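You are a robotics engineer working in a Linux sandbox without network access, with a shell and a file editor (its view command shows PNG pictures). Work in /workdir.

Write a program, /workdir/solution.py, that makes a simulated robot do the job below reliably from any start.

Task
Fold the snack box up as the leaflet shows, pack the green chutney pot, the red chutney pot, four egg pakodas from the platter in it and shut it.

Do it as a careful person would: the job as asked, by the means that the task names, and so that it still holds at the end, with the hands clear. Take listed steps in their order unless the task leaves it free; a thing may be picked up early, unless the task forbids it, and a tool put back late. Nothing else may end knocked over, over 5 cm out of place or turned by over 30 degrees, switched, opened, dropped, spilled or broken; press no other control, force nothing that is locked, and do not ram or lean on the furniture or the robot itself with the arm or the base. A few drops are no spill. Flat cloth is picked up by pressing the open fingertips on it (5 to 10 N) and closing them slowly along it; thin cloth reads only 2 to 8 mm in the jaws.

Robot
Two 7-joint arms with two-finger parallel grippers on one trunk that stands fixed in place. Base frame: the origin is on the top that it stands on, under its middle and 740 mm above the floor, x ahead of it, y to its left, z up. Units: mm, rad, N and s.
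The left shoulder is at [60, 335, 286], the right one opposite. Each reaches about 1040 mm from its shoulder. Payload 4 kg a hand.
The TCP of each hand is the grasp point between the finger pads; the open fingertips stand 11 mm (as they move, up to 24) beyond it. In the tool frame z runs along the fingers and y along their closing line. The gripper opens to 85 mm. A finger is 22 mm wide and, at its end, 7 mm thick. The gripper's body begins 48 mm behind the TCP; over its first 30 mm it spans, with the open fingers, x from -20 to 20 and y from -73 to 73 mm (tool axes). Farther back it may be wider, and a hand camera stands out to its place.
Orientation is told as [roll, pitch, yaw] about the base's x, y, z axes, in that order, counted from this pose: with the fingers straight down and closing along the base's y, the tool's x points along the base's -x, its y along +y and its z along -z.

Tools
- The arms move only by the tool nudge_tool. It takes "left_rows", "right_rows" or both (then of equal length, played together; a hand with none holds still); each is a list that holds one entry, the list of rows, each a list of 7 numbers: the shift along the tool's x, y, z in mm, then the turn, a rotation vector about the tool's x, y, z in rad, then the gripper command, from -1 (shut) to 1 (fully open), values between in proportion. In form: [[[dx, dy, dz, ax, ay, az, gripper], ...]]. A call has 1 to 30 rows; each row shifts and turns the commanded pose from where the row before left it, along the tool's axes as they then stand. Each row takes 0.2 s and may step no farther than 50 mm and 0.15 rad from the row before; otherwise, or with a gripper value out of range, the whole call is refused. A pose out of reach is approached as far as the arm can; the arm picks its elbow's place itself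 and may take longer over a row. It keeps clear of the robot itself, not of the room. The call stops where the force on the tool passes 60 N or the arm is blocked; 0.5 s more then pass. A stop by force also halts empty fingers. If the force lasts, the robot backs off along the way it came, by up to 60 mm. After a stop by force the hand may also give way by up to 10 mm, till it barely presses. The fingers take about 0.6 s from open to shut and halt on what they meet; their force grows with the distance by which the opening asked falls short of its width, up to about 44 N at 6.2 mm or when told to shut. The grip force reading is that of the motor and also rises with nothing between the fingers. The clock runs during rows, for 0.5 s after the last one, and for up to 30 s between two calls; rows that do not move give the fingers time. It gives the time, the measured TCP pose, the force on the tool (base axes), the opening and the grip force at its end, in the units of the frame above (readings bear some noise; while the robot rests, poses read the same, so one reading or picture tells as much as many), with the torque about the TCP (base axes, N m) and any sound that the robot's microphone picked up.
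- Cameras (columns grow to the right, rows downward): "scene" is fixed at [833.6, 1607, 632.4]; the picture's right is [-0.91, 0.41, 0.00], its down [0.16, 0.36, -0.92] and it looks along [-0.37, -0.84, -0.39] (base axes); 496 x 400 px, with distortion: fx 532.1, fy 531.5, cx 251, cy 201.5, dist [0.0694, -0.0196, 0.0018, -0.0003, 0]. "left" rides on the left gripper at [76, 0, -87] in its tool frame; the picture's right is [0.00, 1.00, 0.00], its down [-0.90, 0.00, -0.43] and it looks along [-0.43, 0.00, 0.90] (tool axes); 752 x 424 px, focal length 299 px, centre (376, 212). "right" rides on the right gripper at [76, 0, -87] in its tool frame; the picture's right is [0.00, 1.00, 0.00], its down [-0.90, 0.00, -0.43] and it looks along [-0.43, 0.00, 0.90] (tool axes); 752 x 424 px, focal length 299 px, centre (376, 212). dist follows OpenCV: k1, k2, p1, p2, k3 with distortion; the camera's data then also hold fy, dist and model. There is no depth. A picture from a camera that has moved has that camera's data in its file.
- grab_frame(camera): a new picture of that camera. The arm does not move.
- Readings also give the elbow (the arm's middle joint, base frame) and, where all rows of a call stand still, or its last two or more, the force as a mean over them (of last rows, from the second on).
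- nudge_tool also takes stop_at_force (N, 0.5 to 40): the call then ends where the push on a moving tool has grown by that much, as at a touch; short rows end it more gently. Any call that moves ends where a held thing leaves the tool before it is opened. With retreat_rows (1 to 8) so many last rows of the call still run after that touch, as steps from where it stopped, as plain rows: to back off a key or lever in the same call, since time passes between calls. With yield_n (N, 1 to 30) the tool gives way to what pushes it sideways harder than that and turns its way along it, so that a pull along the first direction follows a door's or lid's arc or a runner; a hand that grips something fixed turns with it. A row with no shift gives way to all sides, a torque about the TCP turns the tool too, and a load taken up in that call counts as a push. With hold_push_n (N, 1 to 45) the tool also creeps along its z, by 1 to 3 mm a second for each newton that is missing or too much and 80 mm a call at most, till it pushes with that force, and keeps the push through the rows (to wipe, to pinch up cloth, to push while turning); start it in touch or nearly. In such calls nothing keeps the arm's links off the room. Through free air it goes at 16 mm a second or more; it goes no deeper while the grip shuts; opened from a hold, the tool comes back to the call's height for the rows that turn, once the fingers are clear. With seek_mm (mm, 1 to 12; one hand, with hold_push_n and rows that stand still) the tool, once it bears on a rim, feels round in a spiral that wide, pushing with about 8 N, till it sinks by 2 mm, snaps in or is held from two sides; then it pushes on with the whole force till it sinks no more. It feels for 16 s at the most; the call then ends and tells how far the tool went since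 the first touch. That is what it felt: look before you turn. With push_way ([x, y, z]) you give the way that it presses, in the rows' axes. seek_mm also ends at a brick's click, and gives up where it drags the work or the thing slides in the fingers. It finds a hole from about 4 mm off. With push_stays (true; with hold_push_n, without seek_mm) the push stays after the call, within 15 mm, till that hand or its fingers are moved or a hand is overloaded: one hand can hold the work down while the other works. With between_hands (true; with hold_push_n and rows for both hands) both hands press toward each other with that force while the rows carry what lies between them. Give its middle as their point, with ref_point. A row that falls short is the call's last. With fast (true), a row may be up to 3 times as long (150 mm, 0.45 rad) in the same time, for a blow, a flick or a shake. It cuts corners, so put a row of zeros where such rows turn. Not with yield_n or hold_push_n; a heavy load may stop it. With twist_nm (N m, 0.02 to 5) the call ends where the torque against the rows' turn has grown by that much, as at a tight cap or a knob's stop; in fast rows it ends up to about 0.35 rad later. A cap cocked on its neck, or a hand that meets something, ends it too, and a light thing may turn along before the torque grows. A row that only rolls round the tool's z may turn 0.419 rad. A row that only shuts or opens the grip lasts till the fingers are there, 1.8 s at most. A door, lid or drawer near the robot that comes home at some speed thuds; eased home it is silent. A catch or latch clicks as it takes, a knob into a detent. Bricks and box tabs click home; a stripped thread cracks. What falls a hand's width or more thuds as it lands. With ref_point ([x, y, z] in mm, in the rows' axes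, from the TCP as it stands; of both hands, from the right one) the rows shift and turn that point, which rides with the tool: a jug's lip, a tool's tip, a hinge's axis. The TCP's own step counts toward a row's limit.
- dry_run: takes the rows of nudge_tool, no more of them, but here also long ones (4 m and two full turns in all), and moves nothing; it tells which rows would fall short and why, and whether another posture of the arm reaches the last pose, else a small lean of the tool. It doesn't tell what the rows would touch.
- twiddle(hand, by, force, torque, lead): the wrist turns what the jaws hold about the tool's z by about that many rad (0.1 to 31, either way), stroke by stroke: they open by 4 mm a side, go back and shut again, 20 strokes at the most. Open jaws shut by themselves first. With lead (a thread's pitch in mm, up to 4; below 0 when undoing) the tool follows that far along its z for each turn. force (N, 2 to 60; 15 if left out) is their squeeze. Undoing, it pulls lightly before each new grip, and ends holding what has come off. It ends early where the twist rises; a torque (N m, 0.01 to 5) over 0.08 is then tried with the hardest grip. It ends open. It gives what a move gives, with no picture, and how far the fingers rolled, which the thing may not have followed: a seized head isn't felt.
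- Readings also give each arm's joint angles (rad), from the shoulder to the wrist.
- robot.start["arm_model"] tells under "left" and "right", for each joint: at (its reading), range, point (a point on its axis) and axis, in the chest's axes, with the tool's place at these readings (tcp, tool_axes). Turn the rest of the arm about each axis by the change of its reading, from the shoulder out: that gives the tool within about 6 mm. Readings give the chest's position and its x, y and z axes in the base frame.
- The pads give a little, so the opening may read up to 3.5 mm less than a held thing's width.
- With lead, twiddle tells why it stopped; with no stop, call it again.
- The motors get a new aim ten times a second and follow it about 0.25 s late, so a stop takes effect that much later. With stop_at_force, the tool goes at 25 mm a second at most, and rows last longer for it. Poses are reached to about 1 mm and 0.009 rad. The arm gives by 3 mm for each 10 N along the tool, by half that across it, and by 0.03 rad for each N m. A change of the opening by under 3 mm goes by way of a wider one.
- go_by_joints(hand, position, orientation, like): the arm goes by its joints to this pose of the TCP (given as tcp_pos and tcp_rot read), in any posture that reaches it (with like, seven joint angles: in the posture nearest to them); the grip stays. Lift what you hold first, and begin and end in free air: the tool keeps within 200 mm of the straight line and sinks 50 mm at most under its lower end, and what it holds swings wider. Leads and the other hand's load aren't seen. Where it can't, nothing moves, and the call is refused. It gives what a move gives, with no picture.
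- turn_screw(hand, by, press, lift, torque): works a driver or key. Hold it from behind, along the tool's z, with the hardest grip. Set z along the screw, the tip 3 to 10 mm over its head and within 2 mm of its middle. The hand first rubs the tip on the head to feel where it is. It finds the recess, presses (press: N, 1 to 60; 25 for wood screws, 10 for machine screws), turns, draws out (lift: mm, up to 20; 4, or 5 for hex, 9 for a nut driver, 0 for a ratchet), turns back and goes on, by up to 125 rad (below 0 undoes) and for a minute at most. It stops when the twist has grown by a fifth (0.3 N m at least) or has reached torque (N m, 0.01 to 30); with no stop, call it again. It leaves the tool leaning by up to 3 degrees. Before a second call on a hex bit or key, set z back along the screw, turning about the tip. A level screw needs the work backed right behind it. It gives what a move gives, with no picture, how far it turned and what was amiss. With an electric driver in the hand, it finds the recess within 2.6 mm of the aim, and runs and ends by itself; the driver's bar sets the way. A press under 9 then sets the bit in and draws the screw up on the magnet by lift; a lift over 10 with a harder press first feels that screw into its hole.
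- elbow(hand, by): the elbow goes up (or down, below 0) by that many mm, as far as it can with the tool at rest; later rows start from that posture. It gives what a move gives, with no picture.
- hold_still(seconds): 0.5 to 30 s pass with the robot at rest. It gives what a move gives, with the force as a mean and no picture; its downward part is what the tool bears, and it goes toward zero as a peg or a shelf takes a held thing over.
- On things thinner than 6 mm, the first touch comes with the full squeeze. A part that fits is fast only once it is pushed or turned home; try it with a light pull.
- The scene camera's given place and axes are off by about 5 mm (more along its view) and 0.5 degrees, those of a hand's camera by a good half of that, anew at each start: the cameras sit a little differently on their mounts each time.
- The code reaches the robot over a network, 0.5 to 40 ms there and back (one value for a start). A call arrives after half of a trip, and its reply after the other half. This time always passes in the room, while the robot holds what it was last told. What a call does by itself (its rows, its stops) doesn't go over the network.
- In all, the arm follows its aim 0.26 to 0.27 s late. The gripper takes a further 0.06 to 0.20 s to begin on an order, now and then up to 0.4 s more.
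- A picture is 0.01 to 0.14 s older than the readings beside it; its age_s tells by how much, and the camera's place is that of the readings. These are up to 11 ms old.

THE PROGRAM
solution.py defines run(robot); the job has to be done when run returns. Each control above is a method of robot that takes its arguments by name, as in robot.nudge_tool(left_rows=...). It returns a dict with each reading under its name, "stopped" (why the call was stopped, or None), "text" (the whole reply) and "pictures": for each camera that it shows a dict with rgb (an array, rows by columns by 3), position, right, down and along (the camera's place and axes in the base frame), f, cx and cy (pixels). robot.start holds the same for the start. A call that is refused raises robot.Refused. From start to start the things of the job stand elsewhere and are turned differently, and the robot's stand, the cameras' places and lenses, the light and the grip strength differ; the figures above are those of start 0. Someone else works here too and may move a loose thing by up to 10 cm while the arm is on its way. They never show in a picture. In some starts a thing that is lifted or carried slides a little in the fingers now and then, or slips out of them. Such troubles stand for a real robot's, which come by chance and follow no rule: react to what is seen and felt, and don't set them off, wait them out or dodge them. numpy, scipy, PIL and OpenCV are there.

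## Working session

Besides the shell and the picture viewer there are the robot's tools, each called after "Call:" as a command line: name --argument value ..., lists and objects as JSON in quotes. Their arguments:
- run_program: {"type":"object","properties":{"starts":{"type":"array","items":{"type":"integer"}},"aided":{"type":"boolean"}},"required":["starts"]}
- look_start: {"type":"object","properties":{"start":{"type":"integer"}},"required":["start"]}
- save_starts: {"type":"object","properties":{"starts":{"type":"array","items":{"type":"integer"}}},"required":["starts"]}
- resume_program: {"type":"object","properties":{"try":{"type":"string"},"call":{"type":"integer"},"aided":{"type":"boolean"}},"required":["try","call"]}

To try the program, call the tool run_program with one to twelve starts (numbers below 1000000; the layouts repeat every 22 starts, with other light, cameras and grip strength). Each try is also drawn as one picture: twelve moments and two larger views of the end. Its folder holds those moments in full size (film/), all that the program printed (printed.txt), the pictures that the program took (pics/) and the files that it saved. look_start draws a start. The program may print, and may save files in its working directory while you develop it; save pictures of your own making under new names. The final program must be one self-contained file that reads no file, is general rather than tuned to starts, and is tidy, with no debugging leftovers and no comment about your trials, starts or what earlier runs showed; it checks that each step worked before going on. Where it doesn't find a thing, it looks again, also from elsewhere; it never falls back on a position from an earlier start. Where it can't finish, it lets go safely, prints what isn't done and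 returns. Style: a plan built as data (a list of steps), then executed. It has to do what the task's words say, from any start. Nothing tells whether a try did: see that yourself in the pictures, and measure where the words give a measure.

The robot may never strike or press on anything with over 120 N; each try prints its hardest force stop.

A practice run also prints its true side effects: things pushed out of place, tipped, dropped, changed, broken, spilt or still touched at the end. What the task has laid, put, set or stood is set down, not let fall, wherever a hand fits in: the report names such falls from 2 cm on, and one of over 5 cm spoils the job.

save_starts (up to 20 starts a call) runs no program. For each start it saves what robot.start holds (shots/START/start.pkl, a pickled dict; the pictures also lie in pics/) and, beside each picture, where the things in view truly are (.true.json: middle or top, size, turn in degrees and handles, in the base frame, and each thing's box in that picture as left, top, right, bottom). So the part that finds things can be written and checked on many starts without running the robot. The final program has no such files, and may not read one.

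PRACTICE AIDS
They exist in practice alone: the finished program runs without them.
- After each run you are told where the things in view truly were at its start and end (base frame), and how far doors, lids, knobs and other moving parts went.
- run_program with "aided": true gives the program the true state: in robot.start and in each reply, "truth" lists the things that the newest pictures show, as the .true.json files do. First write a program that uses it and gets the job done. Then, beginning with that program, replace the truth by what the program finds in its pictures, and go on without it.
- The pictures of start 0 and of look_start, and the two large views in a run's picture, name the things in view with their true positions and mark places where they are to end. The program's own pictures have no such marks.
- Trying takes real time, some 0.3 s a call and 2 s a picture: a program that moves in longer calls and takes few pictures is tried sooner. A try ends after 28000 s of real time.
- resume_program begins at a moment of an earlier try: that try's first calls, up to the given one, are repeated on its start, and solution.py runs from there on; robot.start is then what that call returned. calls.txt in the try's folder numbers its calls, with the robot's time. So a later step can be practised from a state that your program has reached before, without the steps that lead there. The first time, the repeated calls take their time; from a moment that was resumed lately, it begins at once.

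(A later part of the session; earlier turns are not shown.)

```bash
cd /workdir && ls -la dev dev/parts && wc -l dev/parts/*.py && ls runs | tail -5
```

```text
dev:
total 31084
drwxr-xr-x 4 agent agent    4096 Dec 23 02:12 .
drwxr-xr-x 7 agent agent    4096 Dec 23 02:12 ..
drwxr-xr-x 2 agent agent    4096 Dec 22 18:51 __pycache__
-rw-r--r-- 1 agent agent    6664 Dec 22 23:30 aid.py
-rw-r--r-- 1 agent agent     581 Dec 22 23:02 angles.py
-rw-r--r-- 1 agent agent    6311 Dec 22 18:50 base.py
-rw-r--r-- 1 agent agent 2448232 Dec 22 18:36 blank.png
-rw-r--r-- 1 agent agent 1895129 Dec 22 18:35 box.png
-rw-r--r-- 1 agent agent     531 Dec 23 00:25 crops.py
-rw-r--r-- 1 agent agent    2830 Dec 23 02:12 fake.py
-rw-r--r-- 1 agent agent    1780 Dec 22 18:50 kin.py
-rw-r--r-- 1 agent agent 1979938 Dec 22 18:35 leaf0.png
-rw-r--r-- 1 agent agent 2066024 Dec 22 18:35 leaf1.png
-rw-r--r-- 1 agent agent 2095718 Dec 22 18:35 leaf2.png
-rw-r--r-- 1 agent agent 2115320 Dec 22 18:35 leaf3.png
-rw-r--r-- 1 agent agent 2083261 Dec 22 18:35 leaf4.png
-rw-r--r-- 1 agent agent 2089659 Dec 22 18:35 leaf5.png
-rw-r--r-- 1 agent agent    1390 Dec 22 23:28 lib.py
-rw-r--r-- 1 agent agent   10209 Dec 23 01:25 lid.py
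-rw-r--r-- 1 agent agent      90 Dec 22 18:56 log.sh
-rw-r--r-- 1 agent agent    1180 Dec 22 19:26 ov.py
-rw-r--r-- 1 agent agent    2034 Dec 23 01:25 pack.py
drwxr-xr-x 2 agent agent    4096 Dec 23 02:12 parts
-rw-r--r-- 1 agent agent     896 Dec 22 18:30 s1.py
-rw-r--r-- 1 agent agent     924 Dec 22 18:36 s2.py
-rw-r--r-- 1 agent agent    1411 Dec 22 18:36 s3.py
-rw-r--r-- 1 agent agent 3600691 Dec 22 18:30 scenes0.png
-rw-r--r-- 1 agent agent 3577803 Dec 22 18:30 scenes1.png
-rw-r--r-- 1 agent agent 2507388 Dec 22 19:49 sheet.png
-rw-r--r-- 1 agent agent     838 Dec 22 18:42 sheet.py
-rw-r--r-- 1 agent agent    1029 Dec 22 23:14 showlog.py
-rw-r--r-- 1 agent agent     921 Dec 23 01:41 swivel.py
-rw-r--r-- 1 agent agent    1710 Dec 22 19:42 t1.py
-rw-r--r-- 1 agent agent    1279 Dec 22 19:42 t2.py
-rw-r--r-- 1 agent agent     251 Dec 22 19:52 t3.py
-rw-r--r-- 1 agent agent 2397814 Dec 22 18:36 top0.png
-rw-r--r-- 1 agent agent 2034652 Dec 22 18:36 top1.png
-rw-r--r-- 1 agent agent  791928 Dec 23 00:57 v.png

dev/parts:
total 108
drwxr-xr-x 2 agent agent  4096 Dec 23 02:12 .
drwxr-xr-x 4 agent agent  4096 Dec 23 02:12 ..
-rw-r--r-- 1 agent agent 15360 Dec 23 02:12 a_model.py
-rw-r--r-- 1 agent agent 18924 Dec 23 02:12 b_strokes.py
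-rw-r--r-- 1 agent agent  9532 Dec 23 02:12 c_motion.py
-rw-r--r-- 1 agent agent  6137 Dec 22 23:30 d_slide.py
-rw-r--r-- 1 agent agent 10689 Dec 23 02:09 e_job.py
-rw-r--r-- 1 agent agent  3143 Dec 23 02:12 e_sight.py
-rw-r--r-- 1 agent agent  5162 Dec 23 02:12 f_steps.py
-rw-r--r-- 1 agent agent 18345 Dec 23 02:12 g_job.py
  349 dev/parts/a_model.py
  350 dev/parts/b_strokes.py
  191 dev/parts/c_motion.py
  123 dev/parts/d_slide.py
  225 dev/parts/e_job.py
   63 dev/parts/e_sight.py
  121 dev/parts/f_steps.py
  362 dev/parts/g_job.py
 1784 total
055_start8
056_start8
057_start8
058_start8
059_start8
```

```bash
cd /workdir && cat dev/parts/a_model.py
```

```text
"""Folds the snack box, packs two chutney pots and four pakodas in it and shuts it.

Lengths are in mm and angles in degrees unless a name says otherwise. The box frame has its origin under the
middle of the box's floor, u toward the front wall, v toward the right wall and z up.
"""
import re
from dataclasses import dataclass, field, replace
from functools import lru_cache, partial
from itertools import groupby, product

import cv2
import numpy as np
from scipy import ndimage, optimize, sparse
from scipy.sparse import csgraph
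from scipy.spatial import ConvexHull
from scipy.spatial.transform import Rotation

HANDS = ('left', 'right')
U, V, UP = np.eye(3)


class Trouble(Exception):
    """A step could not be done."""


def other(hand):
    return 'right' if hand == 'left' else 'left'


def sin(deg):
    return np.sin(np.radians(deg))


def cos(deg):
    return np.cos(np.radians(deg))


def unit(vector):
    return np.asarray(vector, float) / np.linalg.norm(vector, axis=-1, keepdims=True)


def level(azimuth):
    return np.array([cos(azimuth), sin(azimuth), 0.0])


def wrap(deg):
    return (deg + 180) % 360 - 180


def turn(axis, deg):
    return Rotation.from_rotvec(np.radians(deg) * unit(axis)).as_matrix()


def tool_axes(z, x):
    """The tool's axes with the fingers along z and the camera as near to the side x as can be."""
    z = unit(z)
    x = unit(x - z * (z @ x))
    return np.column_stack([x, np.cross(z, x), z])


def pose(position, axes=np.eye(3)):
    matrix = np.eye(4)
    matrix[:3, :3], matrix[:3, 3] = axes, position
    return matrix


def flat_pose(x, y, heading):
    """Poses on the table; the arguments may be arrays of one shape."""
    zero = np.zeros(np.shape(heading))
    rows = [cos(heading), -sin(heading), zero, x, sin(heading), cos(heading), zero, y, zero, zero, zero + 1, zero,
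            zero, zero, zero, zero + 1]
    return np.stack(rows, -1).reshape(*zero.shape, 4, 4)


def flat_place(matrix):
    return np.array([matrix[0, 3], matrix[1, 3], heading_of(matrix)])


def heading_of(matrix):
    return np.degrees(np.arctan2(matrix[1, 0], matrix[0, 0]))


def shifted(matrix, shift):
    return pose(shift) @ matrix


def carry(matrix, points):
    """Points [..., n, 3] given in the frames matrix [..., 4, 4], told in the outer frame."""
    return points @ np.swapaxes(matrix[..., :3, :3], -1, -2) + matrix[..., None, :3, 3]


# ---------------------------------------------------------------- the blank

CARD = 3.2


@dataclass(frozen=True)
class Panel:
    parent: str
    hinge: np.ndarray       # middle of the crease, on the flat blank
    out: np.ndarray         # the way from the crease across the panel
    width: float
    outline: np.ndarray     # corners at half the card's thickness


def make_panels():
    def panel(parent, hinge, out, outline):
        outline = np.array([[u, v, CARD / 2] for u, v in outline])
        hinge = np.array([*hinge, CARD / 2])
        return Panel(parent, hinge, out, ((outline - hinge) @ out).max(), outline)

    def strip(parent, start, end, half_start, half_end):
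        corners = [(start, -half_start), (end, -half_end), (end, half_end), (start, half_start)]
        return panel(parent, (start, 0), np.sign(end - start) * U, corners)

    panels = {'floor': strip('', -91.4, 91.4, 86.5, 86.5),
              'front wall': strip('floor', 91.4, 144.5, 86.5, 86.5),
              'wall top': strip('front wall', 144.5, 151.3, 82.5, 82.5),
              'inner wall': strip('wall top', 151.3, 201, 82, 80.5),
              'back wall': strip('floor', -91.4, -145, 86.5, 86.5),
              'lid': strip('back wall', -145, -317, 81.5, 81.5),
              'lid flap': strip('lid', -317, -362, 75, 66)}
    wall = [(-88, 86.5), (88, 86.5), (88, 139.5), (-88, 139.5)]
    ear = [(88, 88.5), (147, 88.5), (147, 128), (128, 137.5), (88, 137.5)]
    wing = [(-151, 81.5), (-155, 95), (-165, 108), (-180, 119), (-200, 126.5), (-293, 126.5), (-310, 81.5)]
    for side, sv in (('left', -1), ('right', 1)):
        panels[f'{side} wall'] = panel('floor', (0, 86.5 * sv), sv * V, [(u, v * sv) for u, v in wall])
        panels[f'{side} wing'] = panel('lid', (-246, 81.5 * sv), sv * V, [(u, v * sv) for u, v in wing])
        for end, su in (('front', 1), ('back', -1)):
            corners = [(u * su, v * sv) for u, v in ear]
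            panels[f'{side} {end} ear'] = panel(f'{side} wall', (88 * su, 113 * sv), su * U, corners)
    return panels


PANELS = make_panels()


@lru_cache(4000)
def crease_move(name, angle):
    panel = PANELS[name]
    axes = turn(np.cross(panel.out, UP), angle)
    return pose(panel.hinge - axes @ panel.hinge, axes)


def panel_frames(angles):
    """For each panel, the move that takes it from the flat blank to where the crease angles put it."""
    frames = {'floor': np.eye(4)}
    for name, panel in PANELS.items():
        if panel.parent:
            frames[name] = frames[panel.parent] @ crease_move(name, angles.get(name, 0))
    return frames


def family(name):
    """A panel and all that hang on it."""
    return {name}.union(*(family(child) for child, panel in PANELS.items() if panel.parent == name))


def card_gap(centres, radii, angles, skip=()):
    """The least gap between spheres [..., n] in the box frame and the panels that stand off the table."""
    gap = np.full(centres.shape[:-2], 99.0)
    for name, frame in panel_frames(angles).items():
        outline = PANELS[name].outline
        if name not in skip and carry(frame, outline)[:, 2].max() > 8:
            local = carry(np.linalg.inv(frame), centres)
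            distance = np.linalg.norm(local - np.clip(local, outline.min(0), outline.max(0)), axis=-1)
            gap = np.minimum(gap, (distance - radii).min(-1) - CARD / 2)
    return gap


def card_points(angles, names=PANELS, step=22):
    """Points along the edges and the middle lines of panels, in the box frame."""
    points, frames = [], panel_frames(angles)
    for name in names:
        corners = carry(frames[name], PANELS[name].outline)
        lines = list(zip(corners, np.roll(corners, -1, 0)))
        if PANELS[name].width > 100:
            lines += [(corners[0], corners[2]), (corners[1], corners[3])]
        points += [np.linspace(start, end, int(np.linalg.norm(end - start) / step) + 1, endpoint=False)
                   for start, end in lines]
    return np.vstack(points)


# ---------------------------------------------------------------- the robot

SHOULDER = {'left': np.array([60.0, 330, 286]), 'right': np.array([60.0, -330, 286])}
JOINT_SIGNS = {'left': np.array([-1, 1, 1, 1, 1, 1, 1]), 'right': np.array([1, 1, -1, 1, -1, 1, -1])}
ELBOW_SWIVEL = {'left': 0.0, 'right': 0.0}     # how far each arm keeps its elbow from the top
UPPER_ARM, FOREARM, WRIST = 420.8, 314.4, 309.5
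FULL_OPENING = 85.0
FINGER_HALF_WIDTH, FINGER_THICKNESS = 11.0, 7.0
GIVE_ALONG, GIVE_ACROSS = 0.3, 0.62     # mm that the fingertip gives for each newton
HALF_TURN = np.diag([-1.0, -1, 1])
ARM_RADII = np.array([58.0, 58, 62, 52, 52])
HAND_RADII = np.array([11.0, 13, 18, 22, 20] * 2 + [42, 42, 30, 22, 48, 46, 58])
STAND = np.array([[x, y, z, r] for x, y, z, r in
                  [(0, 0, 25, 52), (42, 0, 60, 36), (-60, 0, 60, 42), (-130, 0, 860, 85)]
                  + [(-0.22 * z, 0, z, 38) for z in range(120, 800, 60)]
                  + [(60, y, z, 50) for y in (-330, 330) for z in (20, 70, 120, 170)]
                  + [(60, y, z, 66) for y in (-330, 330) for z in (230, 286)]], float)


def fingertip(opening):
    """How far the fingertips stand beyond the TCP."""
    return np.sqrt(57.06 ** 2 - (opening / 2 - 6.5) ** 2) - 33.36


def hand_spheres(opening):
    """Centres, in the tool frame, of the spheres of HAND_RADII: fingers, body, camera and wrist."""
    half, tip = opening / 2, fingertip(opening)
    finger = [(half + 3, tip - 11), (half + 6, tip - 32), (half + 17, tip - 52), (40 + half / 4, -66),
              (half / 2 + 8, -38)]
    return np.array([(0, side * y, z) for side in (-1, 1) for y, z in finger]
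                    + [(0, 0, -85), (0, 0, -125), (78, 0, -97), (48, 0, -122), (0, 0, -178), (0, 0, -240),
                       (0, 0, -WRIST)], float)


def yaw_pitch(yaw, pitch):
    cy, sy, cp, sp = np.cos(yaw), np.sin(yaw), np.cos(pitch), np.sin(pitch)
    rows = [cy * cp, -sy, cy * sp, sy * cp, cy, sy * sp, -sp, 0 * sp, cp]
    return np.stack(rows, -1).reshape(*np.shape(yaw), 3, 3)


def arm_plane(hand, swing, rise):
    """Axes with z from the shoulder to the wrist and the elbow toward -x."""
    return yaw_pitch(swing, np.pi / 2 - rise) @ turn(UP, ELBOW_SWIVEL[hand])


def elbow_angles(span):
    """The angles (rad) that the upper arm and the forearm make with the line from shoulder to wrist."""
    span = np.clip(span, 120, UPPER_ARM + FOREARM - 0.1)
    return (np.arccos((span ** 2 + UPPER_ARM ** 2 - FOREARM ** 2) / (2 * span * UPPER_ARM)),
            np.arccos((span ** 2 + FOREARM ** 2 - UPPER_ARM ** 2) / (2 * span * FOREARM)))


def posture_for(hand, tool):
    """The wrist's swing, rise and span from the shoulder and its three joint angles (rad, mm) at the tool poses,
    and the room in mm that is left to the arm's limits."""
    wrist = tool[..., :3, 3] - WRIST * tool[..., :3, 2] - SHOULDER[hand]
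    span, out = np.linalg.norm(wrist, axis=-1), np.linalg.norm(wrist[..., :2], axis=-1)
    swing, rise = np.arctan2(wrist[..., 1], wrist[..., 0]), np.arctan2(wrist[..., 2], out)
    forearm = arm_plane(hand, swing, rise) @ yaw_pitch(0 * span, elbow_angles(span)[1])
    rest = np.swapaxes(forearm, -1, -2) @ tool[..., :3, :3] @ HALF_TURN
    twist = np.arctan2(rest[..., 1, 2], rest[..., 0, 2])
    bend = np.arccos(np.clip(rest[..., 2, 2], -1, 1))
    roll = np.arctan2(rest[..., 2, 1], -rest[..., 2, 0])
    spare = np.min([2.9 - abs(swing), 2.5 - abs(twist), bend - 0.15, 2.0 - bend, 2.9 - abs(roll)], 0)
    room = np.min([span - 250, 726 - span, out - 200, 150 * spare], 0)
    return np.stack([swing, rise, span, twist, bend, roll], -1), room


def tool_for(hand, posture):
    swing, rise, span, twist, bend, roll = np.moveaxis(posture, -1, 0)
    plane = arm_plane(hand, swing, rise)
    forearm = plane @ yaw_pitch(0 * span, elbow_angles(span)[1])
    axes = forearm @ yaw_pitch(twist, bend) @ yaw_pitch(roll, 0 * roll) @ HALF_TURN
    tool = np.zeros((*np.shape(swing), 4, 4))
    tool[..., :3, :3], tool[..., 3, 3] = axes, 1
    tool[..., :3, 3] = SHOULDER[hand] + span[..., None] * plane[..., 2] + WRIST * axes[..., 2]
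    return tool


def arm_spheres(hand, posture):
    """Centres of the spheres of ARM_RADII, along the upper arm and the forearm."""
    plane, span = arm_plane(hand, posture[..., 0], posture[..., 1]), posture[..., 2:3]
    angle = elbow_angles(span)[0]
    elbow = UPPER_ARM * (np.cos(angle) * plane[..., 2] - np.sin(angle) * plane[..., 0])
    forearm = span * plane[..., 2] - elbow
    return SHOULDER[hand] + np.stack([0.36 * elbow, 0.68 * elbow, elbow, elbow + 0.35 * forearm,
                                      elbow + 0.68 * forearm], -2)


def highest_elbow(hand, posture):
    slope = posture[..., 1] + elbow_angles(posture[..., 2])[0]
    return SHOULDER[hand] + UPPER_ARM * yaw_pitch(posture[..., 0], -slope)[..., 0]


def sphere_gap(first, first_radii, second, second_radii):
    """The least gap between two sets of spheres [..., n, 3] and [..., m, 3]."""
    squares = ((first ** 2).sum(-1)[..., :, None] + (second ** 2).sum(-1)[..., None, :]
               - 2 * first @ np.swapaxes(second, -1, -2))
    return (np.sqrt(np.maximum(squares, 0)) - np.reshape(first_radii, (-1, 1)) - second_radii).min((-1, -2))


# ---------------------------------------------------------------- the things around the box

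PLATTER = np.array([82.5, 125.0, 12.0])     # half width, half length, height
FOOD_HEIGHT = 27.0
LEAFLET = np.array([210.0, 96.5, 265.0])    # half length, half depth, height; its face leans back by 30 degrees
MAP_SPAN, MAP_STEP = 1200, 4
HEADROOM = 745.0                            # shelves may hang this low on the leaflet's side of the table
BACKROOM = 190.0                            # and a wall may stand this near behind the leaflet's middle


@dataclass
class Room:
    leaflet: np.ndarray
    platter: np.ndarray
    table: np.ndarray           # half planes that bound a part of the table known to be there
    platter_height: float = PLATTER[2] + FOOD_HEIGHT
    maps: tuple = field(default=None, init=False)

    def loose_gap(self, centres, radii):
        """The least gap between spheres and the leaflet or the platter with its food."""
        x, y, z = np.moveaxis(carry(np.linalg.inv(self.leaflet), centres), -1, 0)
        face = z * sin(30) - (y + LEAFLET[1]) * cos(30)
        section = np.max([face, y - LEAFLET[1], z - LEAFLET[2]], 0)
        ends = abs(x) - LEAFLET[0]
        leaflet = np.where((section > 0) & (ends > 0), np.hypot(section, ends), np.maximum(section, ends))
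        beyond = abs(carry(np.linalg.inv(self.platter), centres)) - [*PLATTER[:2], self.platter_height]
        platter = np.linalg.norm(np.maximum(beyond, 0), axis=-1) + np.minimum(beyond.max(-1), 0)
        return (np.minimum(leaflet, platter) - radii).min(-1)

    def depth(self, points):
        """How far points lie behind the middle of the leaflet."""
        return carry(np.linalg.inv(self.leaflet), points)[..., 1]

    def freedom(self, hand, tool, spheres):
        """The room, in mm, that an arm has at these tool poses, and the centres of all its spheres."""
        posture, room = posture_for(hand, tool)
        grip, arm = carry(tool, spheres), arm_spheres(hand, posture)
        whole, radii = np.concatenate([grip, arm], -2), np.r_[HAND_RADII, ARM_RADII]
        tops = np.stack([highest_elbow(hand, posture), grip[..., -1, :]], -2)
        overhead = np.maximum(HEADROOM - ARM_RADII.max() - tops[..., 2], -200 - self.depth(tops)).min(-1)
        behind = (BACKROOM - HAND_RADII - self.depth(grip)).min(-1)
        room = np.min([room, overhead, behind, self.loose_gap(whole, radii) - 8,
                       sphere_gap(grip, HAND_RADII, STAND[:, :3], STAND[:, 3]) - 10], 0)
        return room, whole

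    def on_table(self, points):
        """How far the outermost of the points lies inside the known table."""
        return -(points[..., :2] @ self.table[:, :2].T + self.table[:, 2]).max((-1, -2))

    def card_room(self, places, flat, raised):
        """The least gap that points of the card have to the things on the table, with the box at each of some
        places. Card that lies flat can pass under the robot's stand."""
        if self.maps is None:
            axis = np.arange(-MAP_SPAN, MAP_SPAN + 1, MAP_STEP)
            spots = np.stack(np.meshgrid(axis, axis, [0.0], indexing='ij'), -1)
            loose = self.loose_gap(spots, 0)
            feet = STAND[STAND[:, 2] < 200]
            stand = (np.linalg.norm(spots[..., :2] - feet[:, :2], axis=-1) - feet[:, 3]).min(-1)
            self.maps = loose, np.minimum(loose, stand)
        gaps = []
        for points, clearance in zip((flat, raised), self.maps):
            cells = np.rint(carry(places, points)[..., :2] / MAP_STEP)
            cells = np.clip(cells.astype(int) + MAP_SPAN // MAP_STEP, 0, len(clearance) - 1)
            gaps.append(clearance[cells[..., 0], cells[..., 1]].min(-1, initial=99))
        return np.minimum(*gaps)
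```

```bash
cd /workdir && mkdir -p dev/old && mv dev/parts/e_job.py dev/old/ && cat dev/parts/b_strokes.py
```

```text
# ---------------------------------------------------------------- strokes: hand paths in the box frame

STRUT_FORCE = 17.0      # push along a flat flap that lets friction lift its edge
HOLD_OPENING, PINCH_OPENING, LIGHT_PINCH = 50.0, 32.0, 2.5
HOVER = 72.0            # fingertip height that clears the standing walls


def leaning(lean, azimuth, camera):
    """Tool axes with the wrist leant toward an azimuth and the camera toward the way given."""
    return tool_axes(-cos(lean) * UP - sin(lean) * level(azimuth), camera)


def tip_reach(axes, way, opening=0.0):
    """How far the corners of the fingertips stand out from their middle along a way."""
    return FINGER_HALF_WIDTH * abs(axes[:, 0] @ way) + (opening / 2 + FINGER_THICKNESS) * abs(axes[:, 1] @ way)


def tip_pose(tip, axes, opening=0.0):
    """The tool pose that puts the middle of the fingertips at a point."""
    return pose(tip - fingertip(opening) * axes[:, 2], axes)


def give(axes, force):
    """How far beyond the fingertip's place the aim has to lie for it to push with a force."""
    along = axes[:, 2] * (axes[:, 2] @ force)
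    return GIVE_ALONG * along + GIVE_ACROSS * (force - along)


def corner_path(panel, along, axes, corners):
    """Poses that lead the shut fingers' inner lower corner through (distance from the crease, height) pairs."""
    origin = panel.hinge * [1, 1, 0] + along * np.cross(panel.out, UP)
    offset = tip_reach(axes, panel.out) * panel.out + tip_reach(axes, UP) * UP
    return np.array([tip_pose(origin + d * panel.out + z * UP + offset, axes) for d, z in corners])


def lifting_corners(width, until, force=STRUT_FORCE, step=4.0):
    """The fingers come down beside a flat flap, bear on its edge and take it up by friction."""
    corners = [(width + 7, 30), (width + 7, 10), (width + 7, -1), (width + 2, -2), (width - 0.3 * force, -3.5)]
    for angle in np.arange(0, until + 0.1, step):
        corners.append(((width - GIVE_ACROSS * force) * cos(angle),
                        (width - GIVE_ALONG * force) * sin(angle) - 0.18 * force * cos(angle)))
    return corners


def face_corner(radius, angle):
    """A point on the outer face of a flap that stands at an angle."""
    return radius * cos(angle) + CARD / 2 * sin(angle), CARD / 2 + radius * sin(angle) - CARD / 2 * cos(angle)


def folding_corners(width, start, until):
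    """Lifts a flap if it lies flat, bends it over by its outer face to an angle and lets it spring back."""
    radius = width - 12
    if start < 30:
        corners = lifting_corners(width, 48)
        corners += [(width * cos(angle) - 4, height * radius) for angle, height in ((58, 0.82), (68, 0.86), (79, 0.93))]
    else:
        outside = width * cos(min(start, 90)) + 14
        corners = [(outside, width + 8), (outside, 0.6 * width * sin(start)), (6, 0.9 * radius)]
    corners += [face_corner(radius, angle) for angle in np.linspace(90, until, 9)]
    corners += [face_corner(radius, angle) for angle in np.linspace(until, 75, 5)[1:]]
    return corners + [(radius * cos(75) + 8, HOVER)]


def front_corners():
    """Lifts the front wall by the edge that the folded inner wall makes, and pushes it home against the ears."""
    corners = [(96, 40), (96, 4), (68, 1)] + lifting_corners(59.5, 48, 14)[3:]
    corners += [(59.5 * cos(angle) - 4, height * 41) for angle, height in ((58, 0.82), (68, 0.86), (79, 0.93))]
    corners += [face_corner(40, angle) for angle in (90, 96, 102, 102, 102, 85, 65, 45)]
    return corners + [(52, 26), (58, 40), (62, HOVER)]


@dataclass
class Choices:
    """Ways to do one hand's part of a stroke."""
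    paths: np.ndarray       # [way, moment, 4, 4]
    openings: np.ndarray    # [moment]
    costs: np.ndarray
    along: np.ndarray = None
    keys: np.ndarray = field(init=False)
    spheres: np.ndarray = field(init=False)

    def __post_init__(self):
        moments = np.unique(np.linspace(0, len(self.openings) - 1, 10).round().astype(int))
        self.keys = self.paths[:, moments]
        self.spheres = np.array([hand_spheres(opening) for opening in self.openings[moments]])

    def only(self, keep):
        return Choices(self.paths[keep], self.openings, self.costs[keep],
                       None if self.along is None else self.along[keep])

    def clear_of(self, states, skip=()):
        """The ways that keep the hand off the standing panels."""
        centres = carry(self.keys, self.spheres)
        gap = np.min([card_gap(centres, HAND_RADII, angles, skip).min(-1) for angles in states], 0)
        return self.only((gap > 3) & ((centres[..., 10:, 2] - HAND_RADII[10:]).min((-1, -2)) > 12))


def flap_choices(name, corners, places):
    """The shut fingers work on a flap with their narrow side; the hand may lean along the crease only."""
    panel = PANELS[name]
    crease = np.cross(panel.out, UP)
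    paths, costs, spots = [], [], []
    for along, lean, side in product(places, (0, -12, 12, -24, 24, -34, 34), (1, -1)):
        axes = tool_axes(-cos(lean) * UP - sin(lean) * crease, side * panel.out)
        paths.append(corner_path(panel, along, axes, corners))
        costs.append(0.15 * abs(lean) + 0.03 * abs(along))
        spots.append(panel.hinge @ crease + along)
    return Choices(np.array(paths), np.zeros(len(corners)), np.array(costs), np.array(spots))


def ear_choices(name, angles, until, upright):
    """The fingers pinch an ear and turn it in. They keep its wall at the angle upright meanwhile, since the
    ear's lower edge would jam on the card below if the wall leant inward."""
    wall, start = PANELS[name].parent, angles.get(name, 0)
    su, sv = np.sign(PANELS[name].hinge[:2])
    #           wall angle, ear angle, rise, opening
    moments = [(angles[wall], start, rise, opening) for rise, opening in ((40, 36), (15, 36), (0, 36), (0, 36), (0, 0),
                                                                          (0, 0), (0, 0))]
    moments += [(upright, angle, 0, 0) for angle in np.linspace(start, until, int(until - start) // 8 + 2)]
    moments += [(upright, until - 25, 0, 0), (89, until - 50, 0, 0), (89, 80, 0, 0), (89, 80, 0, 24), (89, 80, 12, 24),
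                (89, 80, 42, 24)]
    frames = [shifted(panel_frames({wall: tilt, name: angle})[name], rise * UP) for tilt, angle, rise, _ in moments]
    paths, costs = [], []
    for lean, side in product((0, -12, 12, -24, 24), (1, -1)):
        axes = tool_axes(-cos(lean) * sv * V - sin(lean) * U, side * U)
        paths.append(frames @ tip_pose([122 * su, 128 * sv, CARD / 2] + 12 * axes[:, 2], axes))
        costs.append(0.25 * abs(lean))
    return Choices(np.array(paths), np.array([moment[3] for moment in moments], float), np.array(costs))


#          u and z of the outer fingertip, opening, tilt
ROLLING = [(150, 72, 56, 30), (150, 50, 56, 30), (150, 34, 56, 30), (135, 34, 56, 30), (120, 37, 53, 30),
           (105, 40, 49, 30), (93, 42, 45, 30), (92, 42, 41, 22), (92, 42, 38, 14), (92, 41, 35, 6), (92, 38, 32, 0),
           (92, 34, 28, 0), (92, 30, 24, 0), (92, 27, 20, 0), (92, 25, 16, 0), (93, 24, 12, 0), (93, 24, 12, 0)]


def roll_choices():
    """The outer finger takes the front wall upright and backs it; the inner one rolls the inner wall down."""
    paths, costs = [], []
    for v, lean, side in product((0, -22, 22, -44, 44), (0, -12, 12, -24, 24), (1, -1)):
        axes = tool_axes(-cos(lean) * UP - sin(lean) * V, side * V)
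        paths.append([tip_pose([u, v, z] - turn(V, tilt) @ U * opening / 2, turn(V, tilt) @ axes, opening)
                      for u, z, opening, tilt in ROLLING])
        costs.append(0.2 * abs(lean) + 0.03 * abs(v))
    return Choices(np.array(paths), np.array([moment[2] for moment in ROLLING], float), np.array(costs))


def locking_choices():
    """The shut fingers hold the floor while the inner wall is rolled, then press on the wall's top."""
    paths, costs = [], []
    for u, v, lean, side in product((-10, -45), (-64, -42, 42, 64), (0, -12, 12, -22, 22, -32, 32), (1, -1)):
        axes = tool_axes(-cos(lean) * UP - sin(lean) * V, side * V)
        tips = [(u, 0.5 * v, CARD)] * (len(ROLLING) - 1) + [(87, v, 60)]
        paths.append([tip_pose(tip + tip_reach(axes, UP) * UP, axes) for tip in tips])
        costs.append(0.2 * abs(lean))
    return Choices(np.array(paths), np.zeros(len(ROLLING)), np.array(costs))


def raising_choices():
    """The fingers pinch a wing near the lid's hinge and lift by it, so that the back wall's crease gives first.
    The pinch is light enough for the wing to turn in it."""
    #          back wall, rise, opening
    moments = [(0, rise, 30) for rise in (45, 15, 0, 0)] + [(0, 0, LIGHT_PINCH)] * 3
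    moments += [(wall, 0, LIGHT_PINCH) for wall in (*range(6, 85, 6), 88, 76, 64, 52)]
    moments += [(52, rise, 30) for rise in (0, 0, 20, 50)]
    paths, costs = [], []
    for sv, start, side in product((1, -1), (-5, -18), (1, -1)):
        path, top = [], 0
        for wall, rise, _ in moments:
            top = max(top, wall)
            frame = panel_frames({'back wall': wall, 'lid': -top / 15})['lid']
            axes = turn(V, start + 0.4 * wall) @ tool_axes(-UP, side * U)
            pivot = carry(frame, np.array([[-215, 81.5 * sv, 32 + rise]]))[0]
            path.append(tip_pose(pivot + 14 * axes[:, 2], axes))
        paths.append(path)
        costs.append(0.1 * abs(start))
    return Choices(np.array(paths), np.array([moment[2] for moment in moments], float), np.array(costs))


# While the lid is shut: its angle, and the u and z of the other hand's inner corner, which tucks the flap in.
TUCKING = [(56, 92, 74), (56, 112, 76), (56, 130, 80), (61, 130, 96), (66, 130, 112), (70, 124, 124), (70, 106, 116),
           (70, 99, 101), (70, 95, 94), (70, 90, 89), (70, 84, 86), (70, 77, 84), (71, 71, 82), (73, 69, 77),
           (76, 69, 72), (79, 70, 68), (79, 80, 69), (79, 96, 72), (80, 115, 85), (84, 130, 105), (88, 135, 110),
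           (91, 135, 110), (93, 135, 110)]


def shutting_choices():
    """The shut fingers come under the lid's edge from behind and lead it up. They bear on it near its hinge while
    the wings go in, which keeps the back wall upright, and press it home."""
    #        back wall, lid, distance from the lid's hinge
    stages = [(72, 8, 148), (80, 10, 135), (86, 14, 112), (89, 19, 92)]
    stages += [(89, lid, min(60 + lid, 118)) for lid in (*range(24, 57, 4), *(lid for lid, _, _ in TUCKING))]
    paths, costs = [], []
    for v, tilt, lean, side in product((0, -25, 25), (15, 25), (0, -12, 12, -24, 24), (1, -1)):
        axes = turn(-V, tilt) @ tool_axes(-cos(lean) * UP - sin(lean) * V, side * U)
        down, ahead = turn(-V, tilt) @ -UP, turn(-V, tilt) @ U
        tips = []
        for wall in np.linspace(16, 82 - tilt, 10):
            edge = carry(panel_frames({'back wall': wall, 'lid': wall / 9})['lid'], np.array([[-318.6, v, 0]]))[0]
            tips.append(edge + (28 - wall / 10 - tip_reach(axes, down)) * down - FINGER_HALF_WIDTH * ahead)
        tips = [tips[0] + [-36, 0, 90], tips[0] + [-18, 0, 0]] + tips
        for wall, lid, along in stages:
            frame = panel_frames({'back wall': wall, 'lid': lid})['lid']
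            inward = frame[:3, 2]
            tips.append(carry(frame, np.array([[-145 - along, v, 0]]))[0] - tip_reach(axes, inward) * inward)
        tips += [tips[-1] + rise * UP for rise in (8, 20, 50)]
        paths.append([tip_pose(tip, axes) for tip in tips])
        costs.append(0.15 * abs(lean) + 0.03 * abs(v) + 0.1 * tilt)
    return Choices(np.array(paths), np.zeros(len(paths[0])), np.array(costs))


def tucking_choices(count):
    """The shut fingers hold the box by the front wall's top, then go round the lid's flap and tuck it in."""
    paths, costs = [], []
    for v, lean in product((0, -30, 30), (0, -12, 12, -24, 24)):
        axes = turn(V, 24) @ tool_axes(-cos(lean) * UP - sin(lean) * V, U)
        corner = [tip_reach(axes, U), v, tip_reach(axes, UP) - 9]
        tips = [np.add([u, 0, z - 4], corner) for _, u, z in TUCKING + TUCKING[-1:] * 3]
        tips = [np.array([96, v, 53 + 7 * abs(sin(lean))])] * (count - len(tips)) + tips
        paths.append([tip_pose(tip, axes) for tip in tips])
        costs.append(0.2 * abs(lean) + 0.03 * abs(v))
    return Choices(np.array(paths), np.zeros(count), np.array(costs))


def packing_choices(slots):
    """The fingers set food down at each of some points, closing across the box."""
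    paths, costs = [], []
    for lean, side in product((0, -12, 12, -24, 24), (1, -1)):
        axes = turn(V, lean) @ tool_axes(-UP, side * U)
        paths.append([pose(slot + 13 * UP - (13.5 - 9 * abs(sin(lean))) * axes[:, 2], axes) for slot in slots])
        costs.append(0.4 * abs(lean))
    return Choices(np.array(paths), np.full(len(slots), 56.0), np.array(costs))


def sliding_grips(angles, depth):
    """Ways to pinch one of the standing walls from above, to slide the box by it."""
    spots = [([u, 86.5 * sv, 54.6], U) for side, sv in (('left', -1), ('right', 1)) for u in (-42, 42)
             if angles.get(f'{side} wall', 0) > 80]
    if angles.get('wall top', 0) > 80:
        spots += [([88, v, 56.5], V) for v in (-40, 40)]
    paths, costs = [], []
    for (spot, along), lean, side in product(spots, (0, -24, 24), (1, -1)):
        axes = tool_axes(-cos(lean) * UP - sin(lean) * along, side * along)
        paths.append([tip_pose(spot + rise * UP + depth * axes[:, 2], axes) for rise in (depth + 18, 0)])
        costs.append(0.15 * abs(lean))
    ways = Choices(np.array(paths), np.array([PINCH_OPENING] * 2), np.array(costs))
    return ways.clear_of([angles], {'left wall', 'right wall', *family('front wall')})


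def holding_choices(name='floor'):
    """Both fingertips press a panel on the table."""
    outline = PANELS[name].outline
    middle, half = outline.mean(0), np.ptp(outline, axis=0) / 2
    stances = [leaning(0, 0, level(camera)) for camera in range(0, 360, 45)]
    stances += [leaning(lean, azimuth, side * level(azimuth))
                for lean, azimuth, side in product((15, 28), range(0, 360, 30), (1, -1))]
    paths, costs = [], []
    for du, dv, axes in product((-54, -27, 0, 27, 54), (-50, -25, 0, 25, 50), stances):
        if all(abs(d) + tip_reach(axes, way, HOLD_OPENING) < half @ way - 9 for d, way in ((du, U), (dv, V))):
            tip = middle + [du, dv, CARD / 2 + tip_reach(axes, UP)]
            paths.append([tip_pose(tip, axes, HOLD_OPENING)])
            costs.append(0.15 * np.degrees(np.arccos(min(1, -axes[2, 2]))))
    return Choices(np.array(paths), np.array([HOLD_OPENING]), np.array(costs))


# ---------------------------------------------------------------- who does a stroke, and how

ENOUGH_ROOM = 22.0
BODY_RADII = np.r_[HAND_RADII, ARM_RADII]


@dataclass
class Pick:
    score: float
    room: float
    hand: str
    work: int
    hold: int = None


class Stroke:
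    """One hand's work on the box, with the other hand holding a panel down if one is named."""

    def __init__(self, work, hold=None, force=0.0, line=None, peak=None, dwell=0.0, hands=HANDS,
                 sweep=np.zeros((0, 3)), support=PANELS['floor'].outline * 0.7):
        """sweep are points of the card that need free room, support those that need the table under them."""
        self.work, self.hold, self.force, self.peak, self.dwell, self.hands = work, hold, force, peak, dwell, hands
        self.sweep, self.support = sweep, support
        if hold:
            worker, holder = (carry(ways.keys, ways.spheres) for ways in (work, hold))
            self.apart = np.array([sphere_gap(way, HAND_RADII, holder, HAND_RADII).min(-1) for way in worker]) - 8
            self.costs = self.work.costs[:, None] + self.hold.costs
            if line is not None:
                tips = carry(hold.keys[:, 0], fingertip(hold.openings[0]) * UP[None])[:, 0]
                offset = abs(self.work.along[:, None] - tips @ line)
                self.apart = np.where(offset < 32, self.apart, -99)
                self.costs = self.costs + 0.15 * offset

    def card_room(self, room, places):
        return np.minimum(room.card_room(places, self.sweep[:0], self.sweep) - 4,
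                          room.on_table(carry(places, self.support)))

    def promise(self, room, places):
        """A quick upper bound on the score at many places, from the wrists' reach alone."""
        def reach(hand, ways):
            wrists = ways.keys[..., :3, 3] - WRIST * ways.keys[..., :3, 2]
            shoulders = carry(np.linalg.inv(places), SHOULDER[hand][None])[:, 0]
            spans = np.sqrt((wrists ** 2).sum(-1)[..., None] - 2 * wrists @ shoulders.T + (shoulders ** 2).sum(-1))
            free = np.minimum(np.minimum(spans - 250, 726 - spans).min(1), ENOUGH_ROOM)
            return (free - ways.costs[:, None]).max(0, initial=-999)

        scores = [reach(hand, self.work) + (reach(other(hand), self.hold) - ENOUGH_ROOM if self.hold else 0)
                  for hand in self.hands]
        return np.max(scores, 0) + 3 * np.minimum(self.card_room(room, places), 0)

    def best(self, room, place, extra=None, beat=-np.inf):
        """The best choice of hands and stances with the box at a place, if its score beats the one given.
        extra(hand, tools) adds a cost for getting to the first poses."""
        found = None
        if self.card_room(room, place) < 0:
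            return None
        for hand in self.hands:
            tools = place @ self.work.keys
            free, body = room.freedom(hand, tools, self.work.spheres)
            free = np.minimum(free.min(-1), ENOUGH_ROOM)
            costs = extra(hand, tools[:, 0]) if extra else 0 * free
            if (free - self.work.costs - costs).max(initial=-np.inf) <= beat:
                continue
            if self.hold is None:
                scores = free - self.work.costs - costs
                work = int(scores.argmax())
                found, beat = Pick(scores[work], free[work], hand, work), scores[work]
                continue
            tools = place @ self.hold.keys
            hold_free, hold_body = room.freedom(other(hand), tools, self.hold.spheres)
            costs = self.costs + costs[:, None] + (extra(other(hand), tools[:, 0]) if extra else 0)
            free = np.minimum(np.minimum(free[:, None], hold_free.min(-1)), self.apart)
            scores = free - costs + 3 * np.minimum(free, 0)
            order = np.argsort(-scores, axis=None)[:400]
            for work, hold in zip(*np.unravel_index(order, scores.shape)):
                if scores[work, hold] <= beat:
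                    break
                gap = min(free[work, hold],
                          sphere_gap(body[work], BODY_RADII, hold_body[hold], BODY_RADII).min() - 8)
                score = gap - costs[work, hold] + 3 * min(gap, 0)
                if score > beat:
                    found, beat = Pick(score, gap, hand, work, hold), score
        return found
```

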